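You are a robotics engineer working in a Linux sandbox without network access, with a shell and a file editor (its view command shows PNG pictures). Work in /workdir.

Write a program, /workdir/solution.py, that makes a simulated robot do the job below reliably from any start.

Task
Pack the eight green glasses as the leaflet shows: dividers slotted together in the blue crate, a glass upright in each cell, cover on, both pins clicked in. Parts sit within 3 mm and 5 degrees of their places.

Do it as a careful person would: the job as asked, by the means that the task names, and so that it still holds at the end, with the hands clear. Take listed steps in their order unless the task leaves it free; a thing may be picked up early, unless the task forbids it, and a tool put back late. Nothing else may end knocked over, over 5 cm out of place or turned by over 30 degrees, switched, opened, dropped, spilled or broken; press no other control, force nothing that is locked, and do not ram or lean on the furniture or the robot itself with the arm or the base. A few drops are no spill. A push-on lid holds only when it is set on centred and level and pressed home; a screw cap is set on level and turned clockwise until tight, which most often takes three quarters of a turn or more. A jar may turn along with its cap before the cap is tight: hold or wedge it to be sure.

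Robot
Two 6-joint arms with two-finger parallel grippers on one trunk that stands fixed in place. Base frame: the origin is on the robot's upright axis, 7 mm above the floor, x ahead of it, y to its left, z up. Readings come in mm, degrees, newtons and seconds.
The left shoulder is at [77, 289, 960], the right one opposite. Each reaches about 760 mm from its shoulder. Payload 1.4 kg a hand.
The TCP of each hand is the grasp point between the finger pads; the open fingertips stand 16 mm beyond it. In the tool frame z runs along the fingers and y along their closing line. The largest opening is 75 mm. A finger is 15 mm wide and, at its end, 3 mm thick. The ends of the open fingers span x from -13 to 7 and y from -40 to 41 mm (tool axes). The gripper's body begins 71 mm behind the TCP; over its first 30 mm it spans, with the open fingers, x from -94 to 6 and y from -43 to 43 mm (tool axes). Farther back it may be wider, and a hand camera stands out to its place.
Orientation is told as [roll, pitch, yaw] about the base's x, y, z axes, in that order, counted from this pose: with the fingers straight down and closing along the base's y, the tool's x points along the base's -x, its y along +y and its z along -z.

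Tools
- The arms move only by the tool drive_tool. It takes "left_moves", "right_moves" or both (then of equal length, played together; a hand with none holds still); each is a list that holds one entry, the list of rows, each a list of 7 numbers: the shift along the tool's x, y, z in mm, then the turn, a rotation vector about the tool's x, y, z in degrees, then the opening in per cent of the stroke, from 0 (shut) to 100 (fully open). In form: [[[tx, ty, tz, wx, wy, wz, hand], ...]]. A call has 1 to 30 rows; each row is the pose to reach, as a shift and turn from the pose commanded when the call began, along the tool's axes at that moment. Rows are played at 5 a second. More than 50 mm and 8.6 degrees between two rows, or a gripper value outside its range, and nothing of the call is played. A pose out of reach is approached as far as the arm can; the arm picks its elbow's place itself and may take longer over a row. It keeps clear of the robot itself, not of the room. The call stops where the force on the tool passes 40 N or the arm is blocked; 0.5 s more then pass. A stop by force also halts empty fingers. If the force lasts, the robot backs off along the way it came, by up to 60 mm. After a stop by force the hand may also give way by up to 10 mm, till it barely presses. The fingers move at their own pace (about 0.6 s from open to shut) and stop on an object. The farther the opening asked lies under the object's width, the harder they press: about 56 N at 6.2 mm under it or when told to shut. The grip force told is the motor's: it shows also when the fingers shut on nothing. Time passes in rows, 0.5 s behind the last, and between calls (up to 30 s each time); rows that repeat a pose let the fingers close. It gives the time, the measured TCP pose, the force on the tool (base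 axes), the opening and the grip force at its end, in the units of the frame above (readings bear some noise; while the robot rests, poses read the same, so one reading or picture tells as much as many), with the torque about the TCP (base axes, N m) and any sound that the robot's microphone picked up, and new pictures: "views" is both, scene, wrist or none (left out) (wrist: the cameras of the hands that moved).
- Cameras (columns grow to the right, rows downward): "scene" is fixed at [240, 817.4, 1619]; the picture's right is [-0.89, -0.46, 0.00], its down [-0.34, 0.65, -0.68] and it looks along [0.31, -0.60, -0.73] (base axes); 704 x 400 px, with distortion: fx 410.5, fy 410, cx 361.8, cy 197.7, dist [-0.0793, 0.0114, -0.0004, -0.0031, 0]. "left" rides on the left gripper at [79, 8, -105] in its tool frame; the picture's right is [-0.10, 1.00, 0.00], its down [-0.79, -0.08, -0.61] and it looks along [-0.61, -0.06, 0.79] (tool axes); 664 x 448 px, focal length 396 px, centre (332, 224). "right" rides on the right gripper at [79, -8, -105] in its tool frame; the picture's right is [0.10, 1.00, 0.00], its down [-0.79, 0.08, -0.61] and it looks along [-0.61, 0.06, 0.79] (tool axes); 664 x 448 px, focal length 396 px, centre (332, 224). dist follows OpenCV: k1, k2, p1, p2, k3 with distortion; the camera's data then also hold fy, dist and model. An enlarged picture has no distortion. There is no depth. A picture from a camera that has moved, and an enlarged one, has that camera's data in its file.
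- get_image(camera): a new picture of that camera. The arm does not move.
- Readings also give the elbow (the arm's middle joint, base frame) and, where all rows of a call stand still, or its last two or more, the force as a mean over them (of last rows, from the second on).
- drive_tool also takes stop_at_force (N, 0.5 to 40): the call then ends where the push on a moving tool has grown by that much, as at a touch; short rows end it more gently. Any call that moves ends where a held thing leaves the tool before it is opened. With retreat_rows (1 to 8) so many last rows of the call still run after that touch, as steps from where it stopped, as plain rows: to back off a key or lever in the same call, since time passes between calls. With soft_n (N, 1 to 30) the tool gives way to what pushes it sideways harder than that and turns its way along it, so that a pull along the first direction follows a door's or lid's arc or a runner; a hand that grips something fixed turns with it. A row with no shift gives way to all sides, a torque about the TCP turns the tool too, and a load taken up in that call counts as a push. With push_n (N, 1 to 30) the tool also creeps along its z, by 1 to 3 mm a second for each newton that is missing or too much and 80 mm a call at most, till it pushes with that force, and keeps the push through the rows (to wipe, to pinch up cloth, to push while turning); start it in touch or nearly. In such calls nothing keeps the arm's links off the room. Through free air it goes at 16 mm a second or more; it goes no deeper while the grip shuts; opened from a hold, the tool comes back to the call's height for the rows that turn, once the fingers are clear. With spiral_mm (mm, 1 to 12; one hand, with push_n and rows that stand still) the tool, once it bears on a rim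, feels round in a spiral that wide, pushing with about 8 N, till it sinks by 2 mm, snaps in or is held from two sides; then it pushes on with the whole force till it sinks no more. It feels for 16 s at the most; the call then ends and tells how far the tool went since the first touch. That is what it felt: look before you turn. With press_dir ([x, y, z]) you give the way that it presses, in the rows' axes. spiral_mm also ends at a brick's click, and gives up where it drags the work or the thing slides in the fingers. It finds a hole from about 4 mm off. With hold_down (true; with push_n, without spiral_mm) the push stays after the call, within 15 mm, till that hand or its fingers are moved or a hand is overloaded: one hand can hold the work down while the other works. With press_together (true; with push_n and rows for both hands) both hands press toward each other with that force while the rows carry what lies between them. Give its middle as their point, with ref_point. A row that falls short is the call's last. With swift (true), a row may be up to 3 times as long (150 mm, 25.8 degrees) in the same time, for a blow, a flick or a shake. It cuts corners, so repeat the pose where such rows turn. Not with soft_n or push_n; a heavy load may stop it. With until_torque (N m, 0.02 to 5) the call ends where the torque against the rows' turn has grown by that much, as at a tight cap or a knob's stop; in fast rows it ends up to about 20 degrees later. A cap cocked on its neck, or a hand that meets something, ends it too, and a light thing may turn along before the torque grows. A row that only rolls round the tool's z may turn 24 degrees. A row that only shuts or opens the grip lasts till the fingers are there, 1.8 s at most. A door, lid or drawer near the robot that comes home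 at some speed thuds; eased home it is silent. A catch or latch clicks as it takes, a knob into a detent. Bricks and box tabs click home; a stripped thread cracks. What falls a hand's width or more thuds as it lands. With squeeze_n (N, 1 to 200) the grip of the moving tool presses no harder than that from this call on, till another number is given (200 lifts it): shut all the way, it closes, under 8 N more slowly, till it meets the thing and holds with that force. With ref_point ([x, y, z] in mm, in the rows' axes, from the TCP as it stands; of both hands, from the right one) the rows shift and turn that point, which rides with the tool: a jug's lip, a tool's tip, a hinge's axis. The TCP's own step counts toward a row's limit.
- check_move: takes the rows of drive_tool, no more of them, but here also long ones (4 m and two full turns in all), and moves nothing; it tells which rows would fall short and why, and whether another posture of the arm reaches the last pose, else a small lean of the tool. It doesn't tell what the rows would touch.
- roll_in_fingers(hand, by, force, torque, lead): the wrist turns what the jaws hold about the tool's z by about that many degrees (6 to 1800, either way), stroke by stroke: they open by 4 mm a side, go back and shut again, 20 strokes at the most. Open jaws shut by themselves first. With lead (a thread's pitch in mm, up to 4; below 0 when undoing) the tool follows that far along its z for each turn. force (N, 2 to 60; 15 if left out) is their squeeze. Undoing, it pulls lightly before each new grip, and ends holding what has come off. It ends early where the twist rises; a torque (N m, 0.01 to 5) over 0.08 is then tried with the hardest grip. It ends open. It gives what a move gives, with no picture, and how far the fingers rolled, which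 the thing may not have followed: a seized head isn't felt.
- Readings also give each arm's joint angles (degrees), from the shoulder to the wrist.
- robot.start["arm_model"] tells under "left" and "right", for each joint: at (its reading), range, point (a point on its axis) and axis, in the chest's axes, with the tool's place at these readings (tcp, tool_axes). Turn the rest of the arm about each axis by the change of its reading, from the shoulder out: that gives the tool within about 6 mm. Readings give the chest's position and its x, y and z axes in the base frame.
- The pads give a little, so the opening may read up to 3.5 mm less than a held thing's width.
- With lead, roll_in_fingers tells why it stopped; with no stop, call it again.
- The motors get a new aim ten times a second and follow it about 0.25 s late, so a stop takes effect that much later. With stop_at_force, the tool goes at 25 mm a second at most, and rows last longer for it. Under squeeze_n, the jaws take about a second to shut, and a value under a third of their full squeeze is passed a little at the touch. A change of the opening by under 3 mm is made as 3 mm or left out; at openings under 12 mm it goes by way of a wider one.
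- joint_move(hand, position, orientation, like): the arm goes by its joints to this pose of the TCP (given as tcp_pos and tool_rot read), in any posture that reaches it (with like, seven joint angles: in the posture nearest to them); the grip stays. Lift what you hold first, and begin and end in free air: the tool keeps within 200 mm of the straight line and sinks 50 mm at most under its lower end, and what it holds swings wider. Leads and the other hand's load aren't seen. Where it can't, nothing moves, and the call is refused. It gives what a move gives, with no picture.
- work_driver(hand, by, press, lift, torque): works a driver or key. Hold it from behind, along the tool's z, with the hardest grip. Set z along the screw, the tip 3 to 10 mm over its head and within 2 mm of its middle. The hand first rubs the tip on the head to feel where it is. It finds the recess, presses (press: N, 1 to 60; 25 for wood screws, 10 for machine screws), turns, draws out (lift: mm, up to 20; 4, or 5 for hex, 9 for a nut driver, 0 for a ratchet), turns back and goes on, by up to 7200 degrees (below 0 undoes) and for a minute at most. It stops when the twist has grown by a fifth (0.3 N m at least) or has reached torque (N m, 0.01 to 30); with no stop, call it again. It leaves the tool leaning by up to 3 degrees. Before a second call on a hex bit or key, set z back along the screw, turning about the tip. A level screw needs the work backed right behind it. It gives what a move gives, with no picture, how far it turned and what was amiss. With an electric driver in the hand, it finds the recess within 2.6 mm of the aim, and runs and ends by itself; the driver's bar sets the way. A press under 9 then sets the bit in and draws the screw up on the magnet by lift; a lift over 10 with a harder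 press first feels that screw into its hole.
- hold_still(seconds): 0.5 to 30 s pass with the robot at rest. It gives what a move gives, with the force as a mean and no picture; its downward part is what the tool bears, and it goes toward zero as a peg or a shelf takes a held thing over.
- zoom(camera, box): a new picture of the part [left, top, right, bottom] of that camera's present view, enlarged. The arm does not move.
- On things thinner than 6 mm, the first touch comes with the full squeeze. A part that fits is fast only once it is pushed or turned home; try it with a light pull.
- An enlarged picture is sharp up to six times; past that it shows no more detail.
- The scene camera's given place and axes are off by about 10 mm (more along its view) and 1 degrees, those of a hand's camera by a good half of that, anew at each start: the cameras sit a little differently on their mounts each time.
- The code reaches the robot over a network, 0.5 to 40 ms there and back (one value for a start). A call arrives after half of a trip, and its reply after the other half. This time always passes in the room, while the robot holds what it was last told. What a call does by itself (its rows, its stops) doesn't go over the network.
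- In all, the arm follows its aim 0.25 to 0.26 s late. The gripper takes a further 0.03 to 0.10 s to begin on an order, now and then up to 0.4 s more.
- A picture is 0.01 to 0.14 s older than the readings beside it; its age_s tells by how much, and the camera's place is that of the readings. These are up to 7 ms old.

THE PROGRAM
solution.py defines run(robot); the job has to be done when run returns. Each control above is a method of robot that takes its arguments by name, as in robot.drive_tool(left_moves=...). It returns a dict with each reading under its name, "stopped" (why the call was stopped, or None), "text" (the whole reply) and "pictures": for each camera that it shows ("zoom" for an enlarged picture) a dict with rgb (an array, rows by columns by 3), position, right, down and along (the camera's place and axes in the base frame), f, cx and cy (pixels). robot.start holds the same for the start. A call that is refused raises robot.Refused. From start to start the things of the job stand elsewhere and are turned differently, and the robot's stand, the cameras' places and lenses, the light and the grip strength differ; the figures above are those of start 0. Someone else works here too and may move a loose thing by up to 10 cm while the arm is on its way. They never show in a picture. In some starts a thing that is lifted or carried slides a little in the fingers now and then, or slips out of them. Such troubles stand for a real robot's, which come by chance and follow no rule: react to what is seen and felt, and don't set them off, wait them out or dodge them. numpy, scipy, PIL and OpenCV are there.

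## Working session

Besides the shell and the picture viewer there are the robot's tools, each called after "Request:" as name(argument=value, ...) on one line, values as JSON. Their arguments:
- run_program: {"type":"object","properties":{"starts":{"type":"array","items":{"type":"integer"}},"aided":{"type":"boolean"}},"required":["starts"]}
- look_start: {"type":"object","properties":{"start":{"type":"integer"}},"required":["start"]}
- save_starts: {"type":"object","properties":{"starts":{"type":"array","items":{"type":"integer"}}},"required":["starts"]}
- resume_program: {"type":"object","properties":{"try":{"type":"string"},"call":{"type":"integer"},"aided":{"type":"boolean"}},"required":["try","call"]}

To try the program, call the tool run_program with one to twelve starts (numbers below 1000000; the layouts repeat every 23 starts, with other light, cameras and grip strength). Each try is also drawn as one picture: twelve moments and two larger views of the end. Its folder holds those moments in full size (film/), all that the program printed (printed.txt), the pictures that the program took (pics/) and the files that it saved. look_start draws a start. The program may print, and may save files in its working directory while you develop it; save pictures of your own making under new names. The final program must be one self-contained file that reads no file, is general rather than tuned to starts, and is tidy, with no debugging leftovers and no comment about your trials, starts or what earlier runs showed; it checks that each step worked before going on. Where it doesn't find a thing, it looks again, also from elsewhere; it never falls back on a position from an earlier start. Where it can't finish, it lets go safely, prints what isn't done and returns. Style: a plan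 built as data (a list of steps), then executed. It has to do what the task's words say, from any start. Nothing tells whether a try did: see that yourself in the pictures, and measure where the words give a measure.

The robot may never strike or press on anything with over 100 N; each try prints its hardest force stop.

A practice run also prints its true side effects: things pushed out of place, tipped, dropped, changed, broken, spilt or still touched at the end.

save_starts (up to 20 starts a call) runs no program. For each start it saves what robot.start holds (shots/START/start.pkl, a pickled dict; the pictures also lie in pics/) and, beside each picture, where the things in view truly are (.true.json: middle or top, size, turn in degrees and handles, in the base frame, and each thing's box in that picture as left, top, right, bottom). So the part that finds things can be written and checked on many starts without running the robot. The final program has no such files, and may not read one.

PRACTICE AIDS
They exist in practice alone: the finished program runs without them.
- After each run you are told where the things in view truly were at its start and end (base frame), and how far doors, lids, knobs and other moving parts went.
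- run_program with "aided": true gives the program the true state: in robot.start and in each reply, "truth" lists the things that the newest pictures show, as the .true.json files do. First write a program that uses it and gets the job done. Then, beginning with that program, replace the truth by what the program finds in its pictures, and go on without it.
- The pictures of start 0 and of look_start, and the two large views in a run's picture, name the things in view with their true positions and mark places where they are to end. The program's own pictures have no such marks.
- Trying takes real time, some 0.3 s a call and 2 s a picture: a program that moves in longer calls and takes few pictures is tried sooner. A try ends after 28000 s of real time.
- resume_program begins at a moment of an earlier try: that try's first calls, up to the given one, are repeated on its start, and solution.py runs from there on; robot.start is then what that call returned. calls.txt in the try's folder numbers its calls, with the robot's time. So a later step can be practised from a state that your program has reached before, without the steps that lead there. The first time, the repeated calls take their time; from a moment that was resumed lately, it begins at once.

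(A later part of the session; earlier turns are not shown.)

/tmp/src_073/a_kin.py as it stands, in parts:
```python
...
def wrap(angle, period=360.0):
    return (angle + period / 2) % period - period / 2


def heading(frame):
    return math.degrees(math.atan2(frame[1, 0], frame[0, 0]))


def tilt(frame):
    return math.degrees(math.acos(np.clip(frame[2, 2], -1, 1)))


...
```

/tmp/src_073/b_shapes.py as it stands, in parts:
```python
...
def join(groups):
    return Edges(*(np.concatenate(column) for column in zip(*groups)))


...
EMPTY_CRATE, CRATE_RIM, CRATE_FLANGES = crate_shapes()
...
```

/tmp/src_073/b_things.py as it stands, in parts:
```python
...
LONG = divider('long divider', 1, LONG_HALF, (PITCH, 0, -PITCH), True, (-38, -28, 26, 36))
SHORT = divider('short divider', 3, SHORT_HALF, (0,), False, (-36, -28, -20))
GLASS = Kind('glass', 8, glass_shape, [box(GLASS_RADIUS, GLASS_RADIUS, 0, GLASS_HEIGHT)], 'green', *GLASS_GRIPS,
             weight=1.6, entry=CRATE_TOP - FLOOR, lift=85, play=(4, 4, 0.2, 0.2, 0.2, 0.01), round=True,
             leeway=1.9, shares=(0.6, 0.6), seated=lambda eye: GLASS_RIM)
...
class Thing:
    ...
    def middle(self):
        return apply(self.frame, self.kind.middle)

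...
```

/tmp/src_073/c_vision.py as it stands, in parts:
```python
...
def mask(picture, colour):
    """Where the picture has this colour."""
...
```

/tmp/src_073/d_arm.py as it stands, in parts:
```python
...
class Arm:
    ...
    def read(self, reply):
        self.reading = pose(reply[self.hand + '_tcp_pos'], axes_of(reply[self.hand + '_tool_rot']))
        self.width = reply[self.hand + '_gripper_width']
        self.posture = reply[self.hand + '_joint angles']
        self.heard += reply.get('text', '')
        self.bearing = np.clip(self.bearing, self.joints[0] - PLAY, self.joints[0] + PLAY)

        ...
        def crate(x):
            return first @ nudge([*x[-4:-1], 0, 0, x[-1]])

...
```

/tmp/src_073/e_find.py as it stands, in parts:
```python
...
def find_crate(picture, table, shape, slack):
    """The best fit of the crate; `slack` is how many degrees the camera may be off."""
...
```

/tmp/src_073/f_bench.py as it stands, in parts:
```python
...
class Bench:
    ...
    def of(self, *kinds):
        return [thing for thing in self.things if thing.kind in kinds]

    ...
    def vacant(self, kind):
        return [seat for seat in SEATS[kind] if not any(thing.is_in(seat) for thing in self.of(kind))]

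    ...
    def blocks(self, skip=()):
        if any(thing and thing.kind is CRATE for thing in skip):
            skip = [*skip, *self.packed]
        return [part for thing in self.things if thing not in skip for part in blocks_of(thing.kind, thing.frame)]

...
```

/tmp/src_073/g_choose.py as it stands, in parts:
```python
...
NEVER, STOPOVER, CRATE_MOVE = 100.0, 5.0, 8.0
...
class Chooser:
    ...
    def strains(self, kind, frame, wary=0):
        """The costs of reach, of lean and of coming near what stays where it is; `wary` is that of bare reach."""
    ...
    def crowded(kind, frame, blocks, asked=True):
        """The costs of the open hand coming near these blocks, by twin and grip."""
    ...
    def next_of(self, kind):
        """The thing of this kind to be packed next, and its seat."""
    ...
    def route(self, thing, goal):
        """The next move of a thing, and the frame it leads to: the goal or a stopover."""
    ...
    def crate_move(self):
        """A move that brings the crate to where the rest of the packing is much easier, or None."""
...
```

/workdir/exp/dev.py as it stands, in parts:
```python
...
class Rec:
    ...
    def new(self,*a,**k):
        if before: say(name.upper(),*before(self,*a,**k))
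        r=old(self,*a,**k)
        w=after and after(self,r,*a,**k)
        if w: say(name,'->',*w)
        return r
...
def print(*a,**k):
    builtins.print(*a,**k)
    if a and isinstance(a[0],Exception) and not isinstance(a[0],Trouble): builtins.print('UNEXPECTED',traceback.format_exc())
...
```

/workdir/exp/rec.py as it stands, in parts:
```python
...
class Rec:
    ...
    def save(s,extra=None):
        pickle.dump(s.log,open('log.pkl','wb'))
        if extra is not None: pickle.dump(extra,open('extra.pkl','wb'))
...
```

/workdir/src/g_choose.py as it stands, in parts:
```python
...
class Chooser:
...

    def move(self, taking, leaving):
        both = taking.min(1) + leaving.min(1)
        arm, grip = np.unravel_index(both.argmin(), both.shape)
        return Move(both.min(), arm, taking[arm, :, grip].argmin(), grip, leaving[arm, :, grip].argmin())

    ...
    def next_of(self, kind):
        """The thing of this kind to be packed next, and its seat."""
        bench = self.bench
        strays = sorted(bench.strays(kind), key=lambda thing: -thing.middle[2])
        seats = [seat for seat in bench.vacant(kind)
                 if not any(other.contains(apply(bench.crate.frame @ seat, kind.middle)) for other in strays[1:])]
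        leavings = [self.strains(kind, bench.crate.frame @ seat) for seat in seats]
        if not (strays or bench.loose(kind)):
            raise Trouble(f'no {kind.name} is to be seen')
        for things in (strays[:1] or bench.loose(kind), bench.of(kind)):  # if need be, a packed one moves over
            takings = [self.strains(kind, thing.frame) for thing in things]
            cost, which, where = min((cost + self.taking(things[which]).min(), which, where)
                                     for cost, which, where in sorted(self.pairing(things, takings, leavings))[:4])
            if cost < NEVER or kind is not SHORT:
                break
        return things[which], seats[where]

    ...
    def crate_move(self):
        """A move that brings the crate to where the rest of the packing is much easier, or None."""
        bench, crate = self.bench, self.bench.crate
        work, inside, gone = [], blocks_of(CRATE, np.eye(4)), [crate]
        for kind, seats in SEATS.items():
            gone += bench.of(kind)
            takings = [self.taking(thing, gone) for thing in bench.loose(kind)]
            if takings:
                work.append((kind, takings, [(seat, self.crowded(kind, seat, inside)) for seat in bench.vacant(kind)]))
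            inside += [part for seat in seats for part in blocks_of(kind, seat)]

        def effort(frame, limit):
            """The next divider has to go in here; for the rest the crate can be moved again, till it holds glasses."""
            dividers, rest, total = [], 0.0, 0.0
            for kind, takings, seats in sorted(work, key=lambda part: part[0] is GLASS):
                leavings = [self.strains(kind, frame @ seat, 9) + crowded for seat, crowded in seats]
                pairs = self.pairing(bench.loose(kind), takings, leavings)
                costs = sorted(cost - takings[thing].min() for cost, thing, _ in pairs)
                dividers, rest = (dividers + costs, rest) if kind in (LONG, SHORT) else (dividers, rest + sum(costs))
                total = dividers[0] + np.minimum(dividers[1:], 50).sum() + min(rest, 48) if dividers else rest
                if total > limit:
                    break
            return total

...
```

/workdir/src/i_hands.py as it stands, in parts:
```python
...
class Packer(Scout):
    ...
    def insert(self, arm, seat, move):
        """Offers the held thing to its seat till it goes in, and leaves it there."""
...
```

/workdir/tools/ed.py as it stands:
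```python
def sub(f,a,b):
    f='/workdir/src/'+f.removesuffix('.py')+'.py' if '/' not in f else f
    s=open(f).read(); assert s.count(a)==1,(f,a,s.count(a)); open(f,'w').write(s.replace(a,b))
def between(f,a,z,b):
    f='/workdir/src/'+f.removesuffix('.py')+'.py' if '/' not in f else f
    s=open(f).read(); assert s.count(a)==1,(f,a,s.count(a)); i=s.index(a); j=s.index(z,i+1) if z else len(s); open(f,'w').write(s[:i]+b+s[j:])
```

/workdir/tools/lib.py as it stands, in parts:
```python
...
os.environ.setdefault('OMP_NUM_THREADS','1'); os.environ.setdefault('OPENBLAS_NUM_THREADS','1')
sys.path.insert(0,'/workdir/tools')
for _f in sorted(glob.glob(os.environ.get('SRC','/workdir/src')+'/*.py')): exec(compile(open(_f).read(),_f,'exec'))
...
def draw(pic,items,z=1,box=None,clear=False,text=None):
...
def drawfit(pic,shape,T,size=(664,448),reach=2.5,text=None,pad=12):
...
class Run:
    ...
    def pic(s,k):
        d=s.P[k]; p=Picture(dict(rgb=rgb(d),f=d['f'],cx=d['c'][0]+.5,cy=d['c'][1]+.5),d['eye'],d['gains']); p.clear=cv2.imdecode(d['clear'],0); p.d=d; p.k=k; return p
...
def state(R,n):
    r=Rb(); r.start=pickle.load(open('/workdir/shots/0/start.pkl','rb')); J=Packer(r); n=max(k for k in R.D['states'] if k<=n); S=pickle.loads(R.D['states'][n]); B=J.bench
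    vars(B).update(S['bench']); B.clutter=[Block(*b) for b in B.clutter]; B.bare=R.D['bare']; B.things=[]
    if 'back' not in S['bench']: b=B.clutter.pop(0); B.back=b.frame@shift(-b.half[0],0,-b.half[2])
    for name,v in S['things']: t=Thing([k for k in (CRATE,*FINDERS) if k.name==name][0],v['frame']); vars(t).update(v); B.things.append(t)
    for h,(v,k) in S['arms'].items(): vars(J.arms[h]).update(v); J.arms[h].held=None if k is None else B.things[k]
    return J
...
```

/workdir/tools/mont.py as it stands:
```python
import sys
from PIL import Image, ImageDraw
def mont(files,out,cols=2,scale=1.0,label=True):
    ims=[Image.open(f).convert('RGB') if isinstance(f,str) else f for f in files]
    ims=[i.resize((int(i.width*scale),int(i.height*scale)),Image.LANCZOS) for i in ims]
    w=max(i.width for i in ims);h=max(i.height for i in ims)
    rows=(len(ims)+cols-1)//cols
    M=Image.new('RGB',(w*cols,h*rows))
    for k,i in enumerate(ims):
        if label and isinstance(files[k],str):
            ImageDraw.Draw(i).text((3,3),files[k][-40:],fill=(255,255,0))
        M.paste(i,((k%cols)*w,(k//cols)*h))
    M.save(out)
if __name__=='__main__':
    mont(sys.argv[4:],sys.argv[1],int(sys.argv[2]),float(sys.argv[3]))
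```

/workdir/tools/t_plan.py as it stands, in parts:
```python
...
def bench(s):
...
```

```bash
cd /workdir && cat > /tmp/e.py <<'E'
import sys; sys.path.insert(0,'/workdir/tools')
from ed import *
sub('g_choose','''    def move(self, taking, leaving):
''','''    def seating(self, kind, frame, blocks, wary=0):
        """Roughly the costs of leaving a thing here: only a divider is held so low that these blocks are in the way."""
        costs = self.strains(kind, frame, wary)
        return costs + self.crowded(kind, frame, blocks, (costs.min(0) < NEVER) & (kind in (LONG, SHORT)))

    def move(self, taking, leaving):
''')
sub('g_choose','''        leavings = [self.strains(kind, bench.crate.frame @ seat) for seat in seats]
''','''        leavings = [self.seating(kind, bench.crate.frame @ seat, bench.blocks(bench.of(kind))) for seat in seats]
''')
sub('g_choose','''                work.append((kind, takings, [(seat, self.crowded(kind, seat, inside)) for seat in bench.vacant(kind)]))
''','''                places = [(seat, self.crowded(kind, seat, inside)) for seat in bench.vacant(kind)]
                work.append((kind, takings, places, bench.blocks(gone)))
''')
sub('g_choose','''            for kind, takings, seats in sorted(work, key=lambda part: part[0] is GLASS):
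                leavings = [self.strains(kind, frame @ seat, 9) + crowded for seat, crowded in seats]
''','''            for kind, takings, places, outside in sorted(work, key=lambda part: part[0] is GLASS):
                leavings = [self.seating(kind, frame @ seat, outside, 9) + crowded for seat, crowded in places]
''')
E
python3 /tmp/e.py; cat > /tmp/a.py <<'E'
import sys,re; sys.path.insert(0,'/workdir/tools')
from lib import *
from multiprocessing import Pool
def one(r):
    R=Run(r); out=[]
    for n in [int(x) for x in re.findall(r'CRATE_MOVE call (\d+)',open(r+'/out.txt').read())][:8]:
        J=state(R,n); B=J.bench; C=J.chooser; t0=time.time()
        m=C.crate_move(); F=B.crate.frame
        s='%s %d at %s %.0f'%(r[5:],n,F[:2,3].round(),wrap(heading(F),180))
        if m: F=m[1]; s+=' -> %s %.0f'%(F[:2,3].round(),wrap(heading(F),180))
        elif B.vacant(SHORT) and not B.vacant(LONG):
            try:
                t,seat=C.next_of(SHORT); s+=' next %s %s'%(t.middle[:2].round(),seat[0,3]); s+=' %.1f'%C.route(t,B.crate.frame@seat)[0].cost
            except Trouble as e: s+=str(e)
        out.append(s+(' #%.1fs cost %.0f'%(time.time()-t0,m[0].cost if m else 0)))
    return '\n'.join(out)
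with Pool(2) as p:
    for o in p.map(one,sorted(sum([glob.glob(f'runs/{b}*') for b in sys.argv[1:]],[]))): print(o)
E
cp /tmp/a.py tools/t_moves.py; time python3 tools/t_moves.py 062 071 073 049_start107 > /tmp/mv_new; SRC=/tmp/src_073 python3 tools/t_moves.py 062 071 073 049_start107 > /tmp/mv_old; diff <(cut -d'#' -f1 /tmp/mv_old) <(cut -d'#' -f1 /tmp/mv_new) | grep '^[<>]' | sort -k2,3 -s | head -120; grep 153 /tmp/mv_new | head -9
```

```text
< 049_start107 136 at [ 439. -164.] 78 -> [ 500. -180.] 30 
> 049_start107 136 at [ 439. -164.] 78 -> [ 484. -180.] 36 
< 062_start123 137 at [356. 157.] -85 next [238. 563.] 0.0 1.0 
> 062_start123 137 at [356. 157.] -85 next [238. 563.] 64.0 1.0 
< 062_start123 165 at [356. 158.] -85 next [305. 617.] -64.0 1.0 
> 062_start123 165 at [356. 158.] -85 next [305. 617.] 64.0 1.0 
< 062_start125 112 at [435.   4.] -87 next [321. 412.] 64.0 1.6 
> 062_start125 112 at [435.   4.] -87 next [471. 426.] 0.0 1.1 
< 062_start126 152 at [421.  60.] -79 next [353. 465.] -64.0 0.9 
> 062_start126 152 at [421.  60.] -79 next [353. 465.] 0.0 1.0 
< 062_start129 120 at [429. 177.] -63 next [322. 565.] 64.0 1.0 
> 062_start129 120 at [429. 177.] -63 next [322. 565.] 0.0 1.0 
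< 062_start130 166 at [ 502. -134.] -12 -> [ 500. -180.] 30 
> 062_start130 166 at [ 502. -134.] -12 -> [ 484. -196.] 30 
< 062_start130 220 at [ 504. -179.] 31 next [630. 231.] 0.0 2.7 
> 062_start130 220 at [ 504. -179.] 31 next [695. 174.] 0.0 2.8 
< 062_start130 252 at [ 505. -179.] 31 next [695. 174.] 64.0 10.1 
> 062_start130 252 at [ 505. -179.] 31 -> [ 484. -196.] 30 
< 062_start131 149 at [351. 171.] -72 next [289. 584.] -64.0 1.1 
> 062_start131 149 at [351. 171.] -72 next [350. 643.] 0.0 1.0 
< 062_start133 143 at [453. 140.] -78 next [296. 531.] -64.0 1.0 
> 062_start133 143 at [453. 140.] -78 next [441. 568.] 0.0 1.0 
< 062_start134 194 at [424.  32.] -84 next [363. 419.] 64.0 1.0 
> 062_start134 194 at [424.  32.] -84 next [363. 419.] 0.0 1.0 
< 062_start134 220 at [424.  32.] -84 next [434. 469.] 0.0 1.0 
> 062_start134 220 at [424.  32.] -84 next [434. 469.] -64.0 1.1 
< 071_start136 123 at [432.  97.] 55 next [356. 531.] 0.0 1.2 
> 071_start136 123 at [432.  97.] 55 next [356. 531.] 64.0 1.0 
< 071_start136 153 at [432.  98.] 55 next [431. 574.] -64.0 1.2 
> 071_start136 153 at [432.  98.] 55 next [431. 574.] 64.0 1.1 
< 071_start139 160 at [ 420. -149.] 48 next [480. 307.] 64.0 1.3 
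> 071_start139 160 at [ 420. -149.] 48 next [480. 307.] 0.0 1.4 
< 071_start139 189 at [ 420. -149.] 48 next [560. 340.] -64.0 1.5 
> 071_start139 189 at [ 420. -149.] 48 next [560. 340.] 0.0 1.4 
< 071_start139 81 at [480. -92.] -0 -> [452. -68.] 6 
> 071_start139 81 at [480. -92.] -0 -> [452. -84.] 12 
< 071_start142 129 at [391. 208.] 56 next [218. 571.] 64.0 1.0 
> 071_start142 129 at [391. 208.] 56 next [218. 571.] 0.0 1.0 
< 071_start142 158 at [391. 207.] 55 next [278. 628.] -64.0 1.0 
> 071_start142 158 at [391. 207.] 55 next [278. 628.] 0.0 1.0 
< 071_start144 137 at [368.  10.] 84 next [500. 409.] 0.0 1.0 
> 071_start144 137 at [368.  10.] 84 next [500. 409.] 64.0 1.1 
< 071_start145 140 at [352.  76.] 84 next [335. 473.] -64.0 1.0 
> 071_start145 140 at [352.  76.] 84 next [405. 523.] 0.0 1.0 
< 071_start146 148 at [356. 154.] -79 next [237. 562.] 0.0 1.0 
> 071_start146 148 at [356. 154.] -79 next [384. 590.] 64.0 1.0 
< 071_start146 180 at [357. 154.] -79 next [303. 618.] -64.0 1.1 
> 071_start146 180 at [357. 154.] -79 next [385. 591.] 64.0 1.0 
< 073_start143 144 at [371.  -7.] -66 next [445. 458.] -64.0 1.0 
> 073_start143 144 at [371.  -7.] -66 next [369. 420.] -64.0 1.0 
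< 073_start148 146 at [430.   1.] -87 next [320. 412.] 64.0 1.9 
> 073_start148 146 at [430.   1.] -87 next [469. 429.] -64.0 1.2 
< 073_start152 111 at [428. 177.] -63 next [321. 563.] 64.0 0.9 
> 073_start152 111 at [428. 177.] -63 next [321. 563.] -64.0 1.0 
< 073_start152 140 at [428. 177.] -62 next [386. 621.] 0.0 1.0 
> 073_start152 140 at [428. 177.] -62 next [386. 621.] -64.0 1.0 
< 073_start153 139 at [ 502. -149.] -0 -> [ 500. -180.] 30 
> 073_start153 139 at [ 502. -149.] -0 -> [ 484. -180.] 36 
< 073_start153 162 at [ 502. -179.] 31 next [549. 206.] -64.0 2.3 
> 073_start153 162 at [ 502. -179.] 31 -> [ 484. -180.] 36 
< 073_start153 199 at [ 502. -178.] 31 next [631. 230.] 0.0 2.7 
> 073_start153 199 at [ 502. -178.] 31 -> [ 484. -180.] 36 
< 073_start153 228 at [ 503. -179.] 31 next [695. 172.] 64.0no hand can take the short divider to its place 
> 073_start153 228 at [ 503. -179.] 31 -> [ 500. -180.] 78 
< 073_start153 232 at [ 503. -179.] 31 next [694. 173.] 64.0no hand can take the short divider to its place 
> 073_start153 232 at [ 503. -179.] 31 -> [ 500. -180.] 78 
< 073_start153 235 at [ 503. -179.] 31 next [695. 173.] 64.0no hand can take the short divider to its place 
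> 073_start153 235 at [ 503. -179.] 31 -> [ 500. -180.] 78 
< 073_start153 82 at [ 534. -242.] -36 -> [ 500. -148.] 0 
> 073_start153 82 at [ 534. -242.] -36 -> [ 500. -132.] -12 
< 073_start155 138 at [424. -35.] -90 next [416. 396.] 64.0 1.0 
> 073_start155 138 at [424. -35.] -90 next [416. 396.] 0.0 1.0 
< 073_start156 140 at [439. 140.] -66 next [297. 531.] 0.0 1.0 
> 073_start156 140 at [439. 140.] -66 next [297. 531.] -64.0 1.0 
< 073_start156 174 at [438. 139.] -66 next [355. 590.] -64.0 1.0 
> 073_start156 174 at [438. 139.] -66 next [439. 568.] -64.0 1.0 
< 073_start157 179 at [421.  26.] -84 next [362. 421.] -64.0 1.0 
> 073_start157 179 at [421.  26.] -84 next [362. 421.] 0.0 1.0 
071_start136 153 at [432.  98.] 55 next [431. 574.] 64.0 1.1 #0.6s cost 0
073_start153 82 at [ 534. -242.] -36 -> [ 500. -132.] -12 #4.5s cost 155
073_start153 105 at [ 502. -148.] -0 #4.1s cost 0
073_start153 139 at [ 502. -149.] -0 -> [ 484. -180.] 36 #3.6s cost 58
073_start153 162 at [ 502. -179.] 31 -> [ 484. -180.] 36 #3.5s cost 57
073_start153 199 at [ 502. -178.] 31 -> [ 484. -180.] 36 #2.8s cost 55
073_start153 228 at [ 503. -179.] 31 -> [ 500. -180.] 78 #2.4s cost 53
073_start153 232 at [ 503. -179.] 31 -> [ 500. -180.] 78 #2.5s cost 53
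073_start153 235 at [ 503. -179.] 31 -> [ 500. -180.] 78 #2.5s cost 53
real	3m44.449s
user	6m45.682s
sys	0m7.666s
```

```bash
cd /workdir && cat tools/t_fall.py; python3 tools/t_fall.py 049 052 062 071 073 2>&1 | cut -c1-260 | tail -40; cat src/h_scene.py
```

```text
"""how high loads are carried, and from how high they fell"""
from lib import *
import re
for d in sorted(glob.glob('runs/0*')):
    f=d+'/out.txt'
    if not os.path.exists(f): continue
    s=open(f).read()
    if 'left the tool' not in s or 'practice drop' in s or 'resumed' in s: continue
    try: D=pickle.load(open(d+'/dev.pkl','rb'))
    except Exception: continue
    for i,(name,kw,r) in enumerate(D['calls']):
        if r.get('stopped') and 'left the tool' in r['stopped']:
            h='left' if 'left_moves' in kw else 'right'; p=[q for q in D['pics'] if q['n']<=i][-1]
            prev=[c[2] for c in D['calls'][:i] if h+'_tcp_pos' in c[2]]
            k=max(j for j,c in enumerate(prev) if c[h+'_gripper_width']>prev[-1][h+'_gripper_width']+3)
            print(d[5:],i,p['held'],'rise %.0f'%(r[h+'_tcp_pos'][2]-prev[k+1][h+'_tcp_pos'][2]),'from',prev[k+1][h+'_tcp_pos'],'at',r[h+'_tcp_pos'],[re.findall('heard.*',c[2].get('text','')) for c in D['calls'][i:i+3]])
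020_start11 101 crate rise 121 from [495.9, 169.4, 766.2] at [488.2, 156.5, 887.2] [[], [], []]
020_start13 441 glass rise 139 from [591.8, 8.0, 806.9] at [546.7, 67.6, 945.8] [['heard: thud'], [], []]
027_start11 785 cover rise 117 from [469.3, 352.9, 805.2] at [460.4, 144.8, 921.9] [[], [], []]
044_start29 508 None rise 90 from [458.2, -177.3, 797.5] at [461.6, -176.4, 887.0] [[], [], []]
044_start61 482 None rise 66 from [513.0, -431.3, 815.9] at [514.3, -431.9, 881.5] [[], [], []]
045_start63 584 None rise 71 from [625.1, -349.7, 805.1] at [631.6, -350.8, 875.7] [[], [], []]
045_start63 603 None rise 74 from [651.3, -428.3, 805.2] at [658.6, -429.1, 879.1] [[], [], []]
045_start65 322 None rise 63 from [481.1, -397.3, 802.1] at [483.4, -397.3, 865.2] [[], [], []]
045_start71 335 None rise 65 from [501.2, -211.4, 809.2] at [503.4, -212.6, 874.0] [[], [], []]
045_start71 403 None rise 86 from [486.5, -237.5, 806.0] at [488.3, -238.5, 892.0] [[], [], []]
045_start71 582 None rise 86 from [632.1, -365.6, 813.6] at [637.9, -370.7, 899.9] [[], [], []]
049_start100 391 None rise 89 from [321.1, -158.3, 821.4] at [325.4, -158.6, 910.4] [['heard: crash'], [], []]
049_start107 472 None rise 90 from [468.1, -601.1, 801.8] at [472.3, -601.0, 891.7] [[], [], []]
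049_start108 350 glass rise 129 from [523.9, -101.1, 807.8] at [468.3, -11.2, 937.1] [['heard: thud'], [], []]
049_start109 362 glass rise 125 from [544.0, -360.7, 813.9] at [524.8, -261.7, 939.3] [['heard: thud'], [], []]
050_start104 437 None rise 63 from [490.6, 426.3, 788.1] at [491.8, 426.7, 851.1] [[], [], []]
052_start104 567 None rise 57 from [506.4, 310.8, 817.3] at [510.1, 311.2, 873.9] [[], [], []]
052_start117 352 None rise 81 from [517.0, -315.4, 818.5] at [517.9, -316.6, 899.2] [[], [], []]
052_start117 438 glass rise 128 from [515.7, -102.5, 812.2] at [460.6, -72.1, 940.1] [['heard: thud'], [], []]
052_start122 614 None rise 98 from [649.0, -312.9, 816.2] at [654.7, -315.8, 913.7] [[], [], []]
062_start124 485 None rise 85 from [227.0, -410.5, 814.7] at [228.5, -409.0, 899.5] [[], ['heard: crash'], ['heard: thud']]
073_start148 221 glass rise 93 from [424.0, -286.8, 805.9] at [427.8, -155.0, 899.3] [['heard: thud'], [], []]
073_start152 502 None rise 94 from [613.7, -34.3, 792.5] at [619.1, -34.4, 886.2] [[], [], []]
073_start156 555 glass rise 95 from [714.9, -213.5, 798.9] at [654.2, -164.4, 893.6] [[], [], []]
073_start157 344 None rise 60 from [475.8, -223.3, 802.1] at [480.6, -223.0, 862.4] [[], [], []]

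# ---------------------------------------------------------------- getting to know the scene

CRATE_POINTS = np.array([(x, y, LEDGE) for x in np.linspace(-1, 1, 7) * CRATE_LENGTH for y in (-CRATE_WIDTH, CRATE_WIDTH)])
SIDES = np.array([(0, 0, 0), (-0.35, 0, 0), (0.2, 0.3, 0), (0.2, -0.3, 0)])
SURVEY = [(340, 0), (560, 0), (560, 220), (340, 220), (320, 440), (540, 440)]
REST = {'left': (75, 5, 100, 75, 0), 'right': (-75, 5, 100, 75, 0)}


class Scout:
    """Keeps the bench up to date with the hands' cameras."""

    def __init__(self, robot):
        self.robot = robot
        self.arms = {hand: Arm(robot, hand) for hand in HANDS}
        self.bench = Bench()
        self.busy = None

    def use(self, hand):
        """The arm that works next; the other one goes to rest."""
        arm = self.arms[hand]
        if self.busy not in (None, arm):
            self.rest(self.busy)
        self.busy = arm
        return arm

    def rest(self, arm):
        roll = math.copysign(90, arm.joints[5]) if arm.held else 0  # held crosswise, a load clears the shoulder
        self.bench.travel(arm, arm.tool_at(np.array([*REST[arm.hand], roll])))
        self.busy = None

    def wake(self):
        for arm in self.arms.values():
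            arm.relax()
            self.rest(arm)

    def search_crate(self, arm, near=None):
        spots = [(450, 0), (450, 220), (450, -220), (350, 0), (560, 0), (400, 400), (400, -400)]
        for x, y in ([] if near is None else [near[:2, 3]]) + spots:
            picture = self.bench.look(arm, apply(shift(x, y, self.bench.table) @ spin(z=90), CRATE_POINTS), (430,))
            found = find_crate(picture, self.bench.table, self.bench.crate_shape(), 6)
            if found:
                return picture, found
        raise Trouble('the crate is not to be seen')

    def calibrate(self, arm, near=None):
        """Looks at the crate from many sides to learn where this hand and its camera truly are."""
        picture, found = self.search_crate(arm, near)
        fingers, sightings, visited, refused = False, [], [], 0
        for _ in range(30):
            if found:
                seen = inverse(picture.eye) @ found.frame
                fingers = fingers or arm.find_fingers()
                crate = levelled(found.frame)
            if found and fingers:
                sightings.append(arm.sighting(seen, found.spread))
                crate, misses = arm.calibrate(sightings)
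                if len(sightings) > 5 and misses.max() > 9:
                    del sightings[misses.argmax()]
                    refused += 1
                    if refused % 3 == 0:  # the crate has been moved meanwhile
                        sightings, crate = [], levelled(found.frame)
                elif len(sightings) == 10:
                    return crate
            visited.append(arm.joints)
            tools, joints, share, _ = self.bench.views(arm, apply(crate, CRATE_POINTS), (250, 310, 380),
                                                       leans=(0, 15, 30, 42))
            novelty = np.min([np.linalg.norm((joints - old) * [2, 1, 0.7, 1, 1, 0.4], axis=1) for old in visited], 0)
            merit = novelty + 150 * np.minimum(share, 0.85) - 0.25 * abs(joints - arm.joints).max(1)
            self.bench.travel(arm, tools[merit.argmax()])
            picture = arm.picture()
            found = fit([picture], EMPTY_CRATE, crate, (8, 8, 8, 2, 2, 2), (8, 5, 3.5, 2.5, 2.5))
            if found.share < 0.8:
                found = find_crate(picture, crate[2, 3], EMPTY_CRATE, 4)
        raise Trouble(f'the {arm.hand} arm could not be calibrated')

    def get_ready(self):
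        """Calibrates both arms and gives them one room, in which they see the crate at the same place."""
        self.wake()
        crates = {}
        for hand in HANDS:
            crates[hand] = self.calibrate(self.use(hand), crates.get('left'))
        for hand in HANDS * 2:
            now = facing(levelled(self.search_crate(self.use(hand), crates[hand])[1].frame), crates[hand])
            if np.hypot(*(apply(now, CRATE_POINTS) - apply(crates[hand], CRATE_POINTS)).T[:2]).max() < 6:
                break
            crates[hand] = now
        place = (crates['left'][:3, 3] + crates['right'][:3, 3]) / 2
        crate = pose(place, crates['left'][:3, :3]) @ spin(z=wrap(heading(crates['right']) - heading(crates['left']), 180) / 2)
        for hand, arm in self.arms.items():
            arm.room = facing(crate, crates[hand]) @ inverse(crates[hand])
        self.bench.table, self.bench.things = place[2], [Thing(CRATE, crate)]
        self.bench.unseen(place[0] + 40)
        return True

    def sweep(self, hand, height, spots):
        """Pictures of this hand's side of the bench; a spot is how far ahead, and how far beside the crate."""
        arm = self.use(hand)
        arm.grip(0)
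        for ahead, beside in spots:
            middle = (ahead, self.bench.crate.frame[1, 3] + beside * np.sign(ARM_FOOT[hand][1]), self.bench.table)
            points = lattice(*box(0.3 * height, 0.3 * height, 0, 0), 50) + middle
            if len(self.bench.views(arm, points, (height,), pixel=(0, -55))[0]):
                yield self.bench.look(arm, points, (height,), pixel=(0, -55))

    def survey(self):
        bench = self.bench
        albums = [list(self.sweep(hand, 440, SURVEY)) for hand in HANDS]
        for kind in FINDERS:
            bench.things += find(kind, albums[0] + albums[1], bench.table, bench.things)[:kind.count]
        for kind in (LONG, SHORT, COVER, GLASS):
            self.search(kind)
        bench.map_table(albums)
        return True

    def search(self, kind):
        """Looks where a thing fell, then all over the bench from nearer and nearer, till none of its kind is missing."""
        def looks():
            if kind in bench.fallen:
                points = lattice(*box(90, 90, 0, 0), 45) + [*bench.fallen[kind][:2], bench.table + 30]
                arm = self.use(nearest_hand(bench.fallen[kind]))
                arm.opening = STROKE
                yield from (bench.look(arm, points, (330, 380), UP + side) for side in SIDES)
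            for height, hand in itertools.product((380, 290), HANDS[::-1] if kind.round else HANDS):
                yield from self.sweep(hand, height, [(ahead, beside + height - 380) for beside in range(0, 700, 170)
                                                     for ahead in (260, 440, 620)[::1 if beside % 340 else -1]])

        bench = self.bench
        for picture in looks() if bench.missing(kind) else ():
            self.review(picture, kind)
            if not bench.missing(kind):
                break

    def review(self, picture, kind, focus=None):
        """Updates the loose things of a kind from a picture, which may have been aimed at one of them."""
        bench, unseen, new = self.bench, self.bench.loose(kind), []
        for found in find(kind, [picture], bench.table, [thing for thing in bench.things if thing not in unseen]):
            same = [thing for thing in unseen if thing.is_at(found)]
            if not same:
                new.append(found)
                continue
            unseen.remove(same[0])
            if same[0] is focus or picture.sees(found.hull).mean() > 0.9:
                same[0].frame = found.frame
        for found in new:
            moved = [thing for thing in unseen if thing is not focus and np.linalg.norm(thing.middle - found.middle) < 130]
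            if moved and not bench.missing(kind) and picture.sees(found.hull).mean() > 0.7:
                gone = max(moved, key=lambda thing: picture.sees(thing.hull).mean())
                unseen.remove(gone)
                bench.things.remove(gone)
            if bench.missing(kind):
                bench.things.append(found)
        if kind in bench.fallen and bench.missing(kind):
            rest = picture.without([thing.hull for thing in bench.things if FINDERS.get(thing.kind) is FINDERS[kind]])
            bench.things += find(kind, [rest], bench.table, bench.things, find_fallen)[:1]

    def inspect(self, arm, thing):
        """Looks closely at a loose thing and at what lies around it; tells whether it is still there."""
        bench, kind, arm.opening = self.bench, thing.kind, STROKE
        distance = 190 + 0.4 * np.ptp(kind.hull[:, 0])
        for side in np.roll(SIDES, -thing.looks, 0)[:3]:
            picture = bench.look(arm, thing.hull, (distance, distance + 50), thing.best_side(ARM_FOOT[arm.hand]) + side)
            thing.looks += 1
            if any(map(thing.is_at, find(kind, [picture], bench.table))) or self.see_thing(picture, thing, 6, 0.7):
                break
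        else:
            bench.lose(thing, thing.frame)
        for other in FINDERS:
            if any(gaps(blocks_of(other, near.frame), as_balls(thing.hull)[None])[0] < 110
                   for near in bench.loose(other)) or (other, kind) == (HOLDER, PIN):
                self.review(picture, other, thing)
        return thing in bench.things

    def see_thing(self, picture, thing, slack, least=0.55):
        """Updates a thing's pose from a picture; tells whether it is within `slack` mm of where it was."""
        kind = thing.kind
        if kind is CRATE or thing.seat is not None:
            return self.see_crate(self.busy, picture, slack, least)
        centre = pose(kind.middle)
        turns = [1.2, 1.2, 0.01] if kind.round else [0.2, 0.1, 0.4]
        aside = ring([(0, 1.4 * slack), (0, 2.4 * slack)]) @ picture.eye[:3, :3].T @ thing.frame[:3, :3]
        jumps = [pose(spot) for spot in aside] + [shift(x) for x in (-9, -5, 5, 9) if slack > 4]
        found = refit(picture, kind.centred(thing.frame), thing.frame @ centre, slack,
                      np.array([1, 1, 1, *turns]) * slack / 2, jumps, 0.08 if slack > 4 else 0.2)
        if found.share < least or found.count < 30 * least:
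            return False
        thing.frame = found.frame @ inverse(centre)
        return True

    def see_crate(self, arm, picture, slack, least=0.55):
        """Updates the crate's pose from a picture; tells whether it is within `slack` mm of where it was."""
        hulls = [apply(arm.tool @ arm.hold, arm.held.kind.opaque)] if arm.held else []
        jumps = [pose(spot) for spot in ring([(0, min(2 * slack, 9))]) if slack > 1]
        found = refit(picture.without(hulls), self.bench.crate_shape(), self.bench.crate.frame, slack,
                      np.array([1, 1, 1, 0.2, 0.2, 0.3]) * slack / 2, jumps)
        if found.share < least or found.count < 45 * least:
            return False
        self.bench.set_crate(found.frame)
        return True

    def locate_crate(self, arm):
        """Finds the crate anew, wherever it may be; gives the picture that shows it."""
        crate = self.bench.crate
        picture = self.bench.look(arm, apply(crate.frame, CRATE_POINTS), (290, 350))
        if not self.see_crate(arm, picture, 10, 0.7):
            picture, found = self.search_crate(arm, crate.frame)
            self.bench.set_crate(found.frame)
        return picture

    def seat_seen(self, picture, thing):
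        """Where the picture shows a packed thing, in the crate's frame, or None."""
        kind, crate = thing.kind, self.bench.crate.frame
        found = refit(picture, kind.seated, thing.frame, 5, kind.play, kind.perches)
        if found.share < 0.5 or found.count < (22 if kind is GLASS else 10):
            return None
        if kind is COVER:
            crate = shift(z=self.bench.table - crate[2, 3]) @ levelled(crate)
            crate = refit(picture, CRATE_FLANGES, crate, 4, (2, 2, 1, 0.4, 0.4, 0.7)).frame
        return inverse(crate) @ found.frame

    def confirm(self, arm, thing, picture=None):
        """Gives the frame in which a packed thing is seen. If it sits amiss, that is noted; if it is not seen, it is lost."""
        def looks():
            yield from [picture] if picture else []
            for side in SIDES:
                arm.opening = STROKE
                look = self.bench.look(arm, thing.hull, (250, 300), thing.best_side(ARM_FOOT[arm.hand]) + side)
                yield look if self.see_crate(arm, look, 7) else self.locate_crate(arm)

        seen, amiss = None, False
        for look in looks():
            seen = self.seat_seen(look, thing)
            if seen is not None:
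                miss = np.linalg.norm(difference(thing.seat, seen).reshape(2, 3), axis=1).max()
                amiss = thing.kind is not PIN and miss > thing.leeway
                if look is not picture or not amiss:
                    break
        if seen is None:
            self.bench.lose(thing, thing.frame)
            raise Trouble(f'the {thing.kind.name} does not show in its seat')
        if amiss:
            thing.seat, thing.frame = seen, self.bench.crate.frame @ seen
        thing.leeway += 0.2
        return self.bench.crate.frame @ seen
```

```bash
cd /workdir && head -8 runs/073_start157/out.txt | cut -c1-200; python3 tools/v.py 157:0,1,2,7,14,15; grep -l "crate is not to be seen" runs/*/out.txt runs/*/printed.txt; sed -n '/^def find_crate/,/^def /p' src/e_find.py; sed -n '/^def mask/,/^def /p' src/c_vision.py src/e_find.py
```

```text
the crate is not to be seen
the crate is not to be seen
[70 122s p27] cal left [427.3  41.1 735.9] 3.4 [2.8 2.2 1.5 1.6 0.8 2.6 2.2 1.5 1.5 1. ] [ 0.  -0.  -0.  -0.1 -1.1  0.   0.1  0.4 -0.4 -2.1  4.5  0.   0.   0.4 -0.9  1.1  0.2 -0.6  0.3  0.1  0.1]
[93 158s p38] cal right [424.7  31.4 735.9] 3.1 [2.7 2.4 1.  1.6 0.9 2.1 1.2 2.3 2.1 3. ] [ 0.  -0.  -0.  -0.3 -0.6  0.  -0.2 -0.2  0.7  0.5  0.2  0.   0.   0.4 -0.9  0.9 -0.   0.2 -0.4  0.2  0. ]
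[124 208s p51] CRATE_MOVE call 124 cpu 12 [('long ', 1), ('short', 3), ('cover', 1), ('glass', 8), ('pin', 2), ('pin h', 1)]
[124 208s p51] crate_move -> (0, array([ -6.5,  -7.9,  -0. ,   0. ,   0. , -87.2]))
[125 229s p51] LOCATE_CRATE left
[127 233s p52]   fit see_crate 0.93 378 [ 0.4 -0.5 -0.3 -0.1 -0.1 -0. ]
runs/019_start14/out.txt
runs/023_start1/out.txt
runs/073_start157/out.txt
runs/019_start14/printed.txt
def find_crate(picture, table, shape, slack):
    """The best fit of the crate; `slack` is how many degrees the camera may be off."""
    blue, seen = COARSE.flatten(picture, mask(picture, 'blue'), table + 30)
    votes = blue - 0.4 * seen
    spots = np.stack(np.meshgrid(*[np.arange(-50, 51) * COARSE.cell] * 2, indexing='ij'), -1)
    guesses = []
    for yaw in range(0, 180, 6):
        beyond = (abs(spots @ turn((0, 0, yaw))[:2, :2]) - [CRATE_LENGTH, CRATE_WIDTH]).max(-1)
        score = cv2.filter2D(votes, -1, np.float32(2 * (beyond < 0)) - (beyond < 16), borderType=cv2.BORDER_CONSTANT)
        best = np.unravel_index(score.argmax(), score.shape)
        guesses.append((score[best], shift(*COARSE.xy[best], table) @ spin(z=yaw)))
    score, guess = max(guesses, key=lambda pair: pair[0])
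    if score < 400:
        return None
    toward = unit(picture.eye[:3, 3] - guess[:3, 3])
    freedom = (40, 40, 40, slack, slack, 10)
    starts = (pose(nearer * toward) @ guess @ shift(along) @ spin(z=yaw)
              for yaw, nearer, along in itertools.product((0, -5, 5), (0, -22, 22), (0, -18, 18)))
    found = best_fit((fit([picture], shape, guess, freedom, (20, 14, 10, 7, 5, 3.5, 2.5, 2.5), start)
                      for start in starts), 0.86)
    return found if found.share > 0.72 and found.count > 90 else None


def footprint(picture, image, heights):
def mask(picture, colour):
    """Where the picture has this colour."""
    red, green, blue = cv2.split(cv2.log(cv2.GaussianBlur(as_float(picture), (0, 0), 0.8) + 10))
    if colour == 'blue':
        found = (blue - red > 0.33) & (blue - green > 0.13)
    elif colour == 'yellow':
        found = (green - blue > 0.36) & (red - green > -0.09) & (red - green < 0.45)
    elif colour == 'red':
        found = (red - green > 0.5) & (green - blue < 0.3)
    elif colour == 'teal':
        found = (green - red > 0.3) & (green - blue < 0.35 * (green - red)) & (blue - green < 0.1)
    else:
        found = (green - red > 0.1) & (green - (red + blue) / 2 > 0.09) & (green - blue > 0.35 * (green - red))
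    return found.astype(np.uint8)


def sample(image, pixels, how=cv2.INTER_LINEAR):
```

View /workdir/view/a.png

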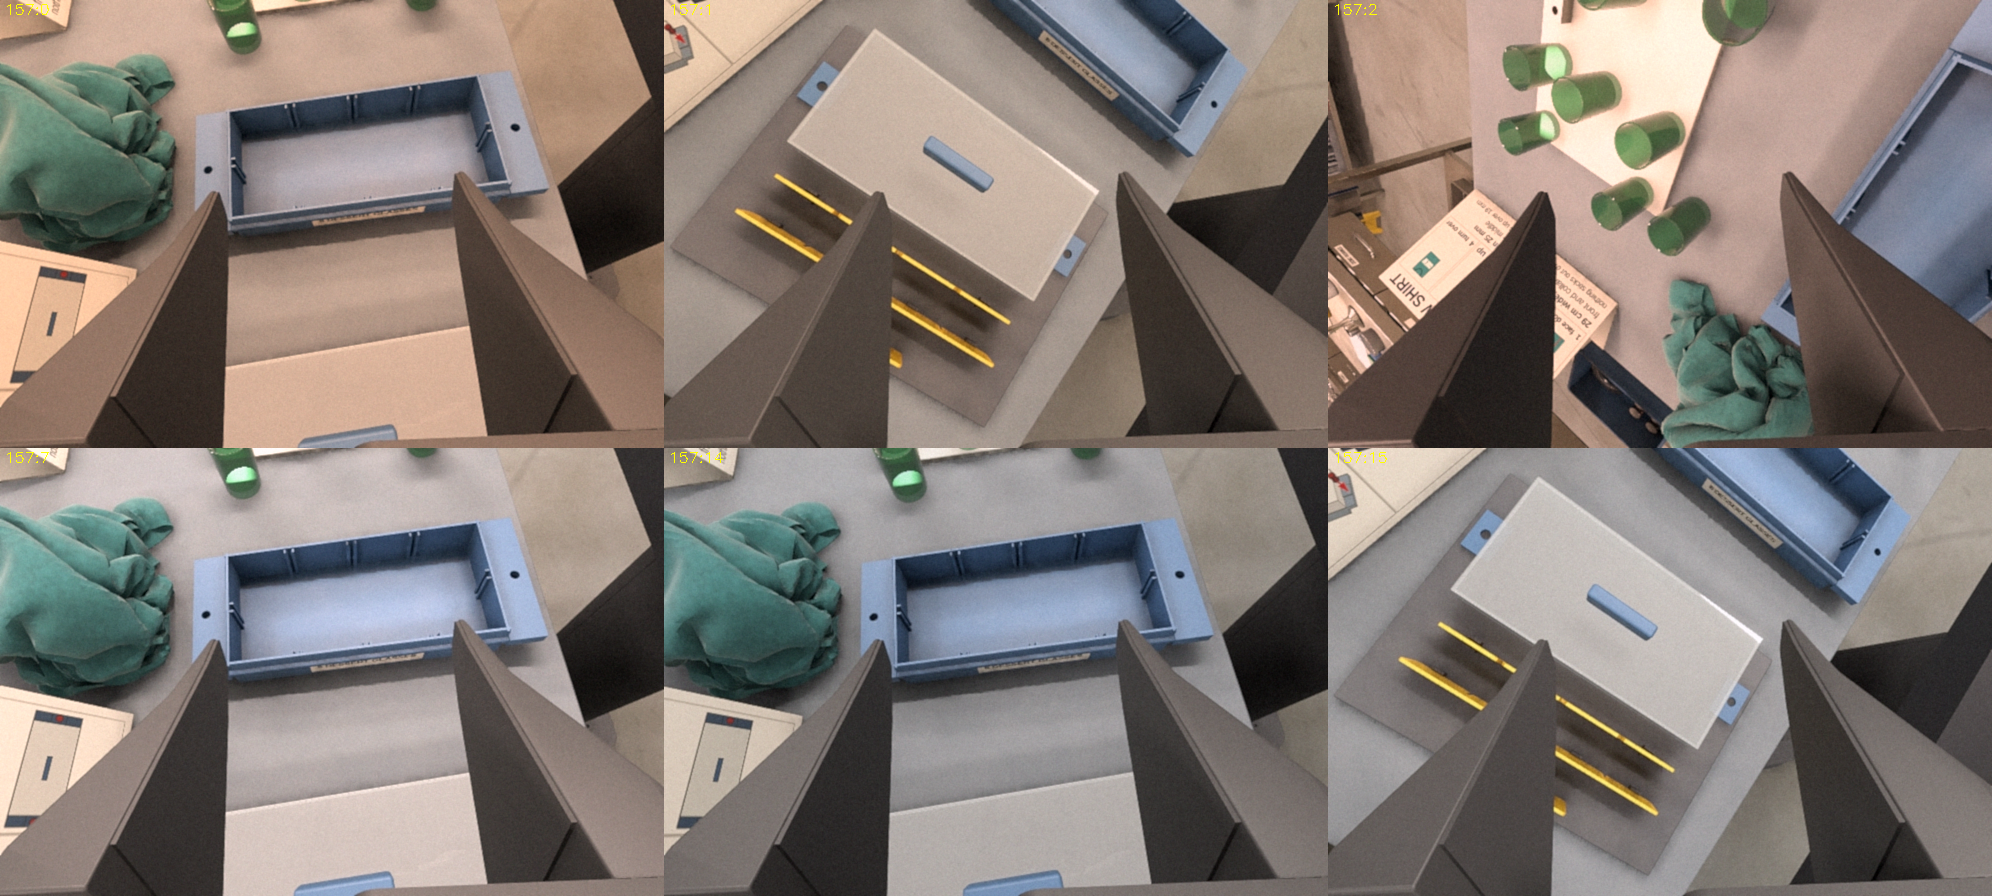

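```bash
cd /workdir && sed -n '/^def seek_edges/,$p' src/c_vision.py; cat > /tmp/a.py <<'E'
import sys; sys.path.insert(0,'/workdir/tools')
import lib
from lib import *
R=Run('runs/073_start157'); ims=[]
_f=lib.fit
def f(*a,**k):
    r=_f(*a,**k); ALL.append((r,a[2],a[5])); return r
lib.fit=f
for k in (0,7,14):
    ALL=[]; p=R.pic(k); r=lib.find_crate(p,740.,EMPTY_CRATE,6); print(k,r and r.share,[round(float(x[0].share),2) for x in ALL], ALL and (ALL[0][1][:3,3],heading(ALL[0][1])))
    if ALL:
        b=max(ALL,key=lambda x:x[0].share); print(b[0].frame[:3,3],heading(b[0].frame),tilt(b[0].frame),b[0].count)
        if k<14: ims+=[Image.fromarray(mask(p,'blue')*255).convert('RGB'),draw(p,[(EMPTY_CRATE,b[1])]),drawfit(p,EMPTY_CRATE,b[0].frame)]
W=Image.new('RGB',(664*3,448*2))
for i,m in enumerate(ims): W.paste(m,(664*(i%3),448*(i//3)))
W.save('view/a.png')
E
python3 /tmp/a.py
```

```text
def seek_edges(picture, shape, frame, reach):
    """Looks across each visible edge of the shape for that edge in the picture.

    Gives the points whose edge was found, its pixel, normal and cue there, and how many were sought.
    """
    edges = shape(apply(inverse(frame), picture.eye[:3, 3]))
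    edges = keep(edges, picture.sees(apply(frame, edges.points)))
    if len(edges.cue) < 4:
        return None
    pixels = picture.project(apply(frame, edges.points))
    along = unit(picture.project(apply(frame, edges.points + 0.1 * edges.along)) - pixels)
    normal = along[:, ::-1] * [-1, 1]
    normal[((picture.project(apply(frame, edges.points + 0.1 * edges.side)) - pixels) * normal).sum(1) < 0] *= -1
    rim = int(np.clip(3.6 * picture.focal / np.linalg.norm(apply(frame, edges.points[0]) - picture.eye[:3, 3]), 4, 14))
    offsets = np.arange(-round(2 * reach) - rim, round(2 * reach) + rim + 1) / 2
    spots = pixels[:, None] + normal[:, None] * offsets[:, None]
    profile = sum(picture.colours(spots + k * along[:, None]) for k in (-1.2, 0, 1.2)) / 3

    level = profile[..., :3].mean((1, 2), keepdims=True) + 1
    profile[..., :3] = (profile[..., :3] / level) ** 2.2 * level / 2.2  # blur is even only in linear light

    def moved(by):
        return profile[:, rim + by:profile.shape[1] - rim + by]

    step = moved(2) - moved(-2)
    strength = np.einsum('nmc,nc->nm', step, CUE_WEIGHTS[edges.cue])
    strength[edges.cue == ANY] = np.linalg.norm(step[edges.cue == ANY, :, :3], axis=2)
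    if RIM in edges.cue:
        core = np.mean([moved(k) for k in range(-(rim // 3), rim // 3 + 1)], 0)
        strength[edges.cue == RIM] = (core - (moved(rim) + moved(-rim)) / 2)[edges.cue == RIM, :, 3]
    offsets = offsets[rim:-rim]
    middle = strength[:, 1:-1]
    peaks = (middle >= strength[:, :-2]) & (middle > strength[:, 2:]) & (middle > 7)
    outside = moved(-4)[:, 1:-1]  # a silhouette hardly has the thing's own colour there
    peaks &= (edges.cue != RED)[:, None] | (outside[..., 0] < 3 * outside[..., 1])
    merit = np.sqrt(np.where(peaks, middle, 0)) * np.exp(-0.5 * (offsets[1:-1] / reach) ** 2)
    merit /= 1 + (edges.cue == YELLOW)[:, None] * (np.maximum(outside @ CUE_WEIGHTS[YELLOW], 0) / 15) ** 2
    found = np.flatnonzero(peaks.any(1))
    best = merit[found].argmax(1) + 1
    before, top, after = (strength[found, best + k] for k in (-1, 0, 1))
    offset = offsets[best] + 0.25 * (before - after) / (before - 2 * top + after)
    return (edges.points[found], pixels[found] + normal[found] * offset[:, None], normal[found],
            edges.cue[found], len(pixels))


def nudge(change):
    return pose(change[:3], turn(change[3:]))


def difference(frame, other):
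    """Shift and turn that lead from one frame to the other, in the first one's axes."""
    step = inverse(frame) @ other
    return np.r_[step[:3, 3], np.degrees(cv2.Rodrigues(step[:3, :3])[0].ravel())]


def misfit(picture, frame, points, pixels, normal):
    """How far the edges lie from where they were found, and how that changes with the frame."""
    local = inverse(picture.eye) @ frame
    seen = apply(local, points)
    scale = picture.focal / seen[:, 2:]
    error = ((pixels - seen[:, :2] * scale - picture.centre) * normal).sum(1)
    slope = np.c_[normal, -(normal * seen[:, :2]).sum(1) / seen[:, 2]] * scale @ local[:3, :3]
    return error, np.c_[slope, np.radians(np.cross(points, slope))]


def fit(pictures, shape, guess, freedom, reaches=(12, 7, 4, 2.5), start=None):
    """Moves the shape onto its edges in the pictures; `freedom` is how far the guess may be off."""
    frame = guess if start is None else start
    prior = np.diag(1 / np.square([*freedom, 0.25]))  # the last unknown is how far edges bleed, in pixels
    for reach in reaches:
        found = [(p, seek_edges(p, shape, frame, reach)) for p in pictures]
        found = [(p, edges) for p, edges in found if edges]
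        if not found:
            return Fit(guess, 0.0, 0, np.linalg.inv(prior)[:6, :6])
        signed, bleed = np.concatenate([edges[3] != ANY for _, edges in found]), 0.0
        for _ in range(4):
            error, slope = map(np.concatenate, zip(*(misfit(p, frame, *edges[:3]) for p, edges in found)))
            slope, left = np.c_[slope, signed], error - bleed * signed
            weighted = slope.T / (1 + (3 * left / reach) ** 2) ** 2 * (2.5 / reach) ** 2
            spread = np.linalg.inv(weighted @ slope + prior)
            *change, bleed = spread @ (weighted @ error - prior @ np.r_[difference(guess, frame), 0])
            frame = frame @ nudge(change)
    count = int((abs(left) < 0.4 * reach).sum())
    return Fit(frame, count / sum(edges[4] for _, edges in found), count, spread[:6, :6])


def refit(picture, shape, guess, slack, freedom, jumps=(), margin=0.06):
    """Fits a shape whose edges may be `slack` mm from the guess; a jump away from it has to gain by the margin."""
    reach = max(slack * picture.scale(guess[:3, 3]), 4)
    reaches = np.geomspace(reach, 2.5, 2 + int(2 * math.log(reach / 2.5)))
    first = fit([picture], shape, guess, freedom, reaches)
    others = [fit([picture], shape, guess @ jump, freedom, reaches) for jump in jumps if first.share < 0.97 - margin]
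    better = [other for other in others if other.share > first.share + margin and other.count > first.count]
    return max(better, key=lambda found: found.share, default=first)
0 None [] []
7 None [] []
14 None [] []
```

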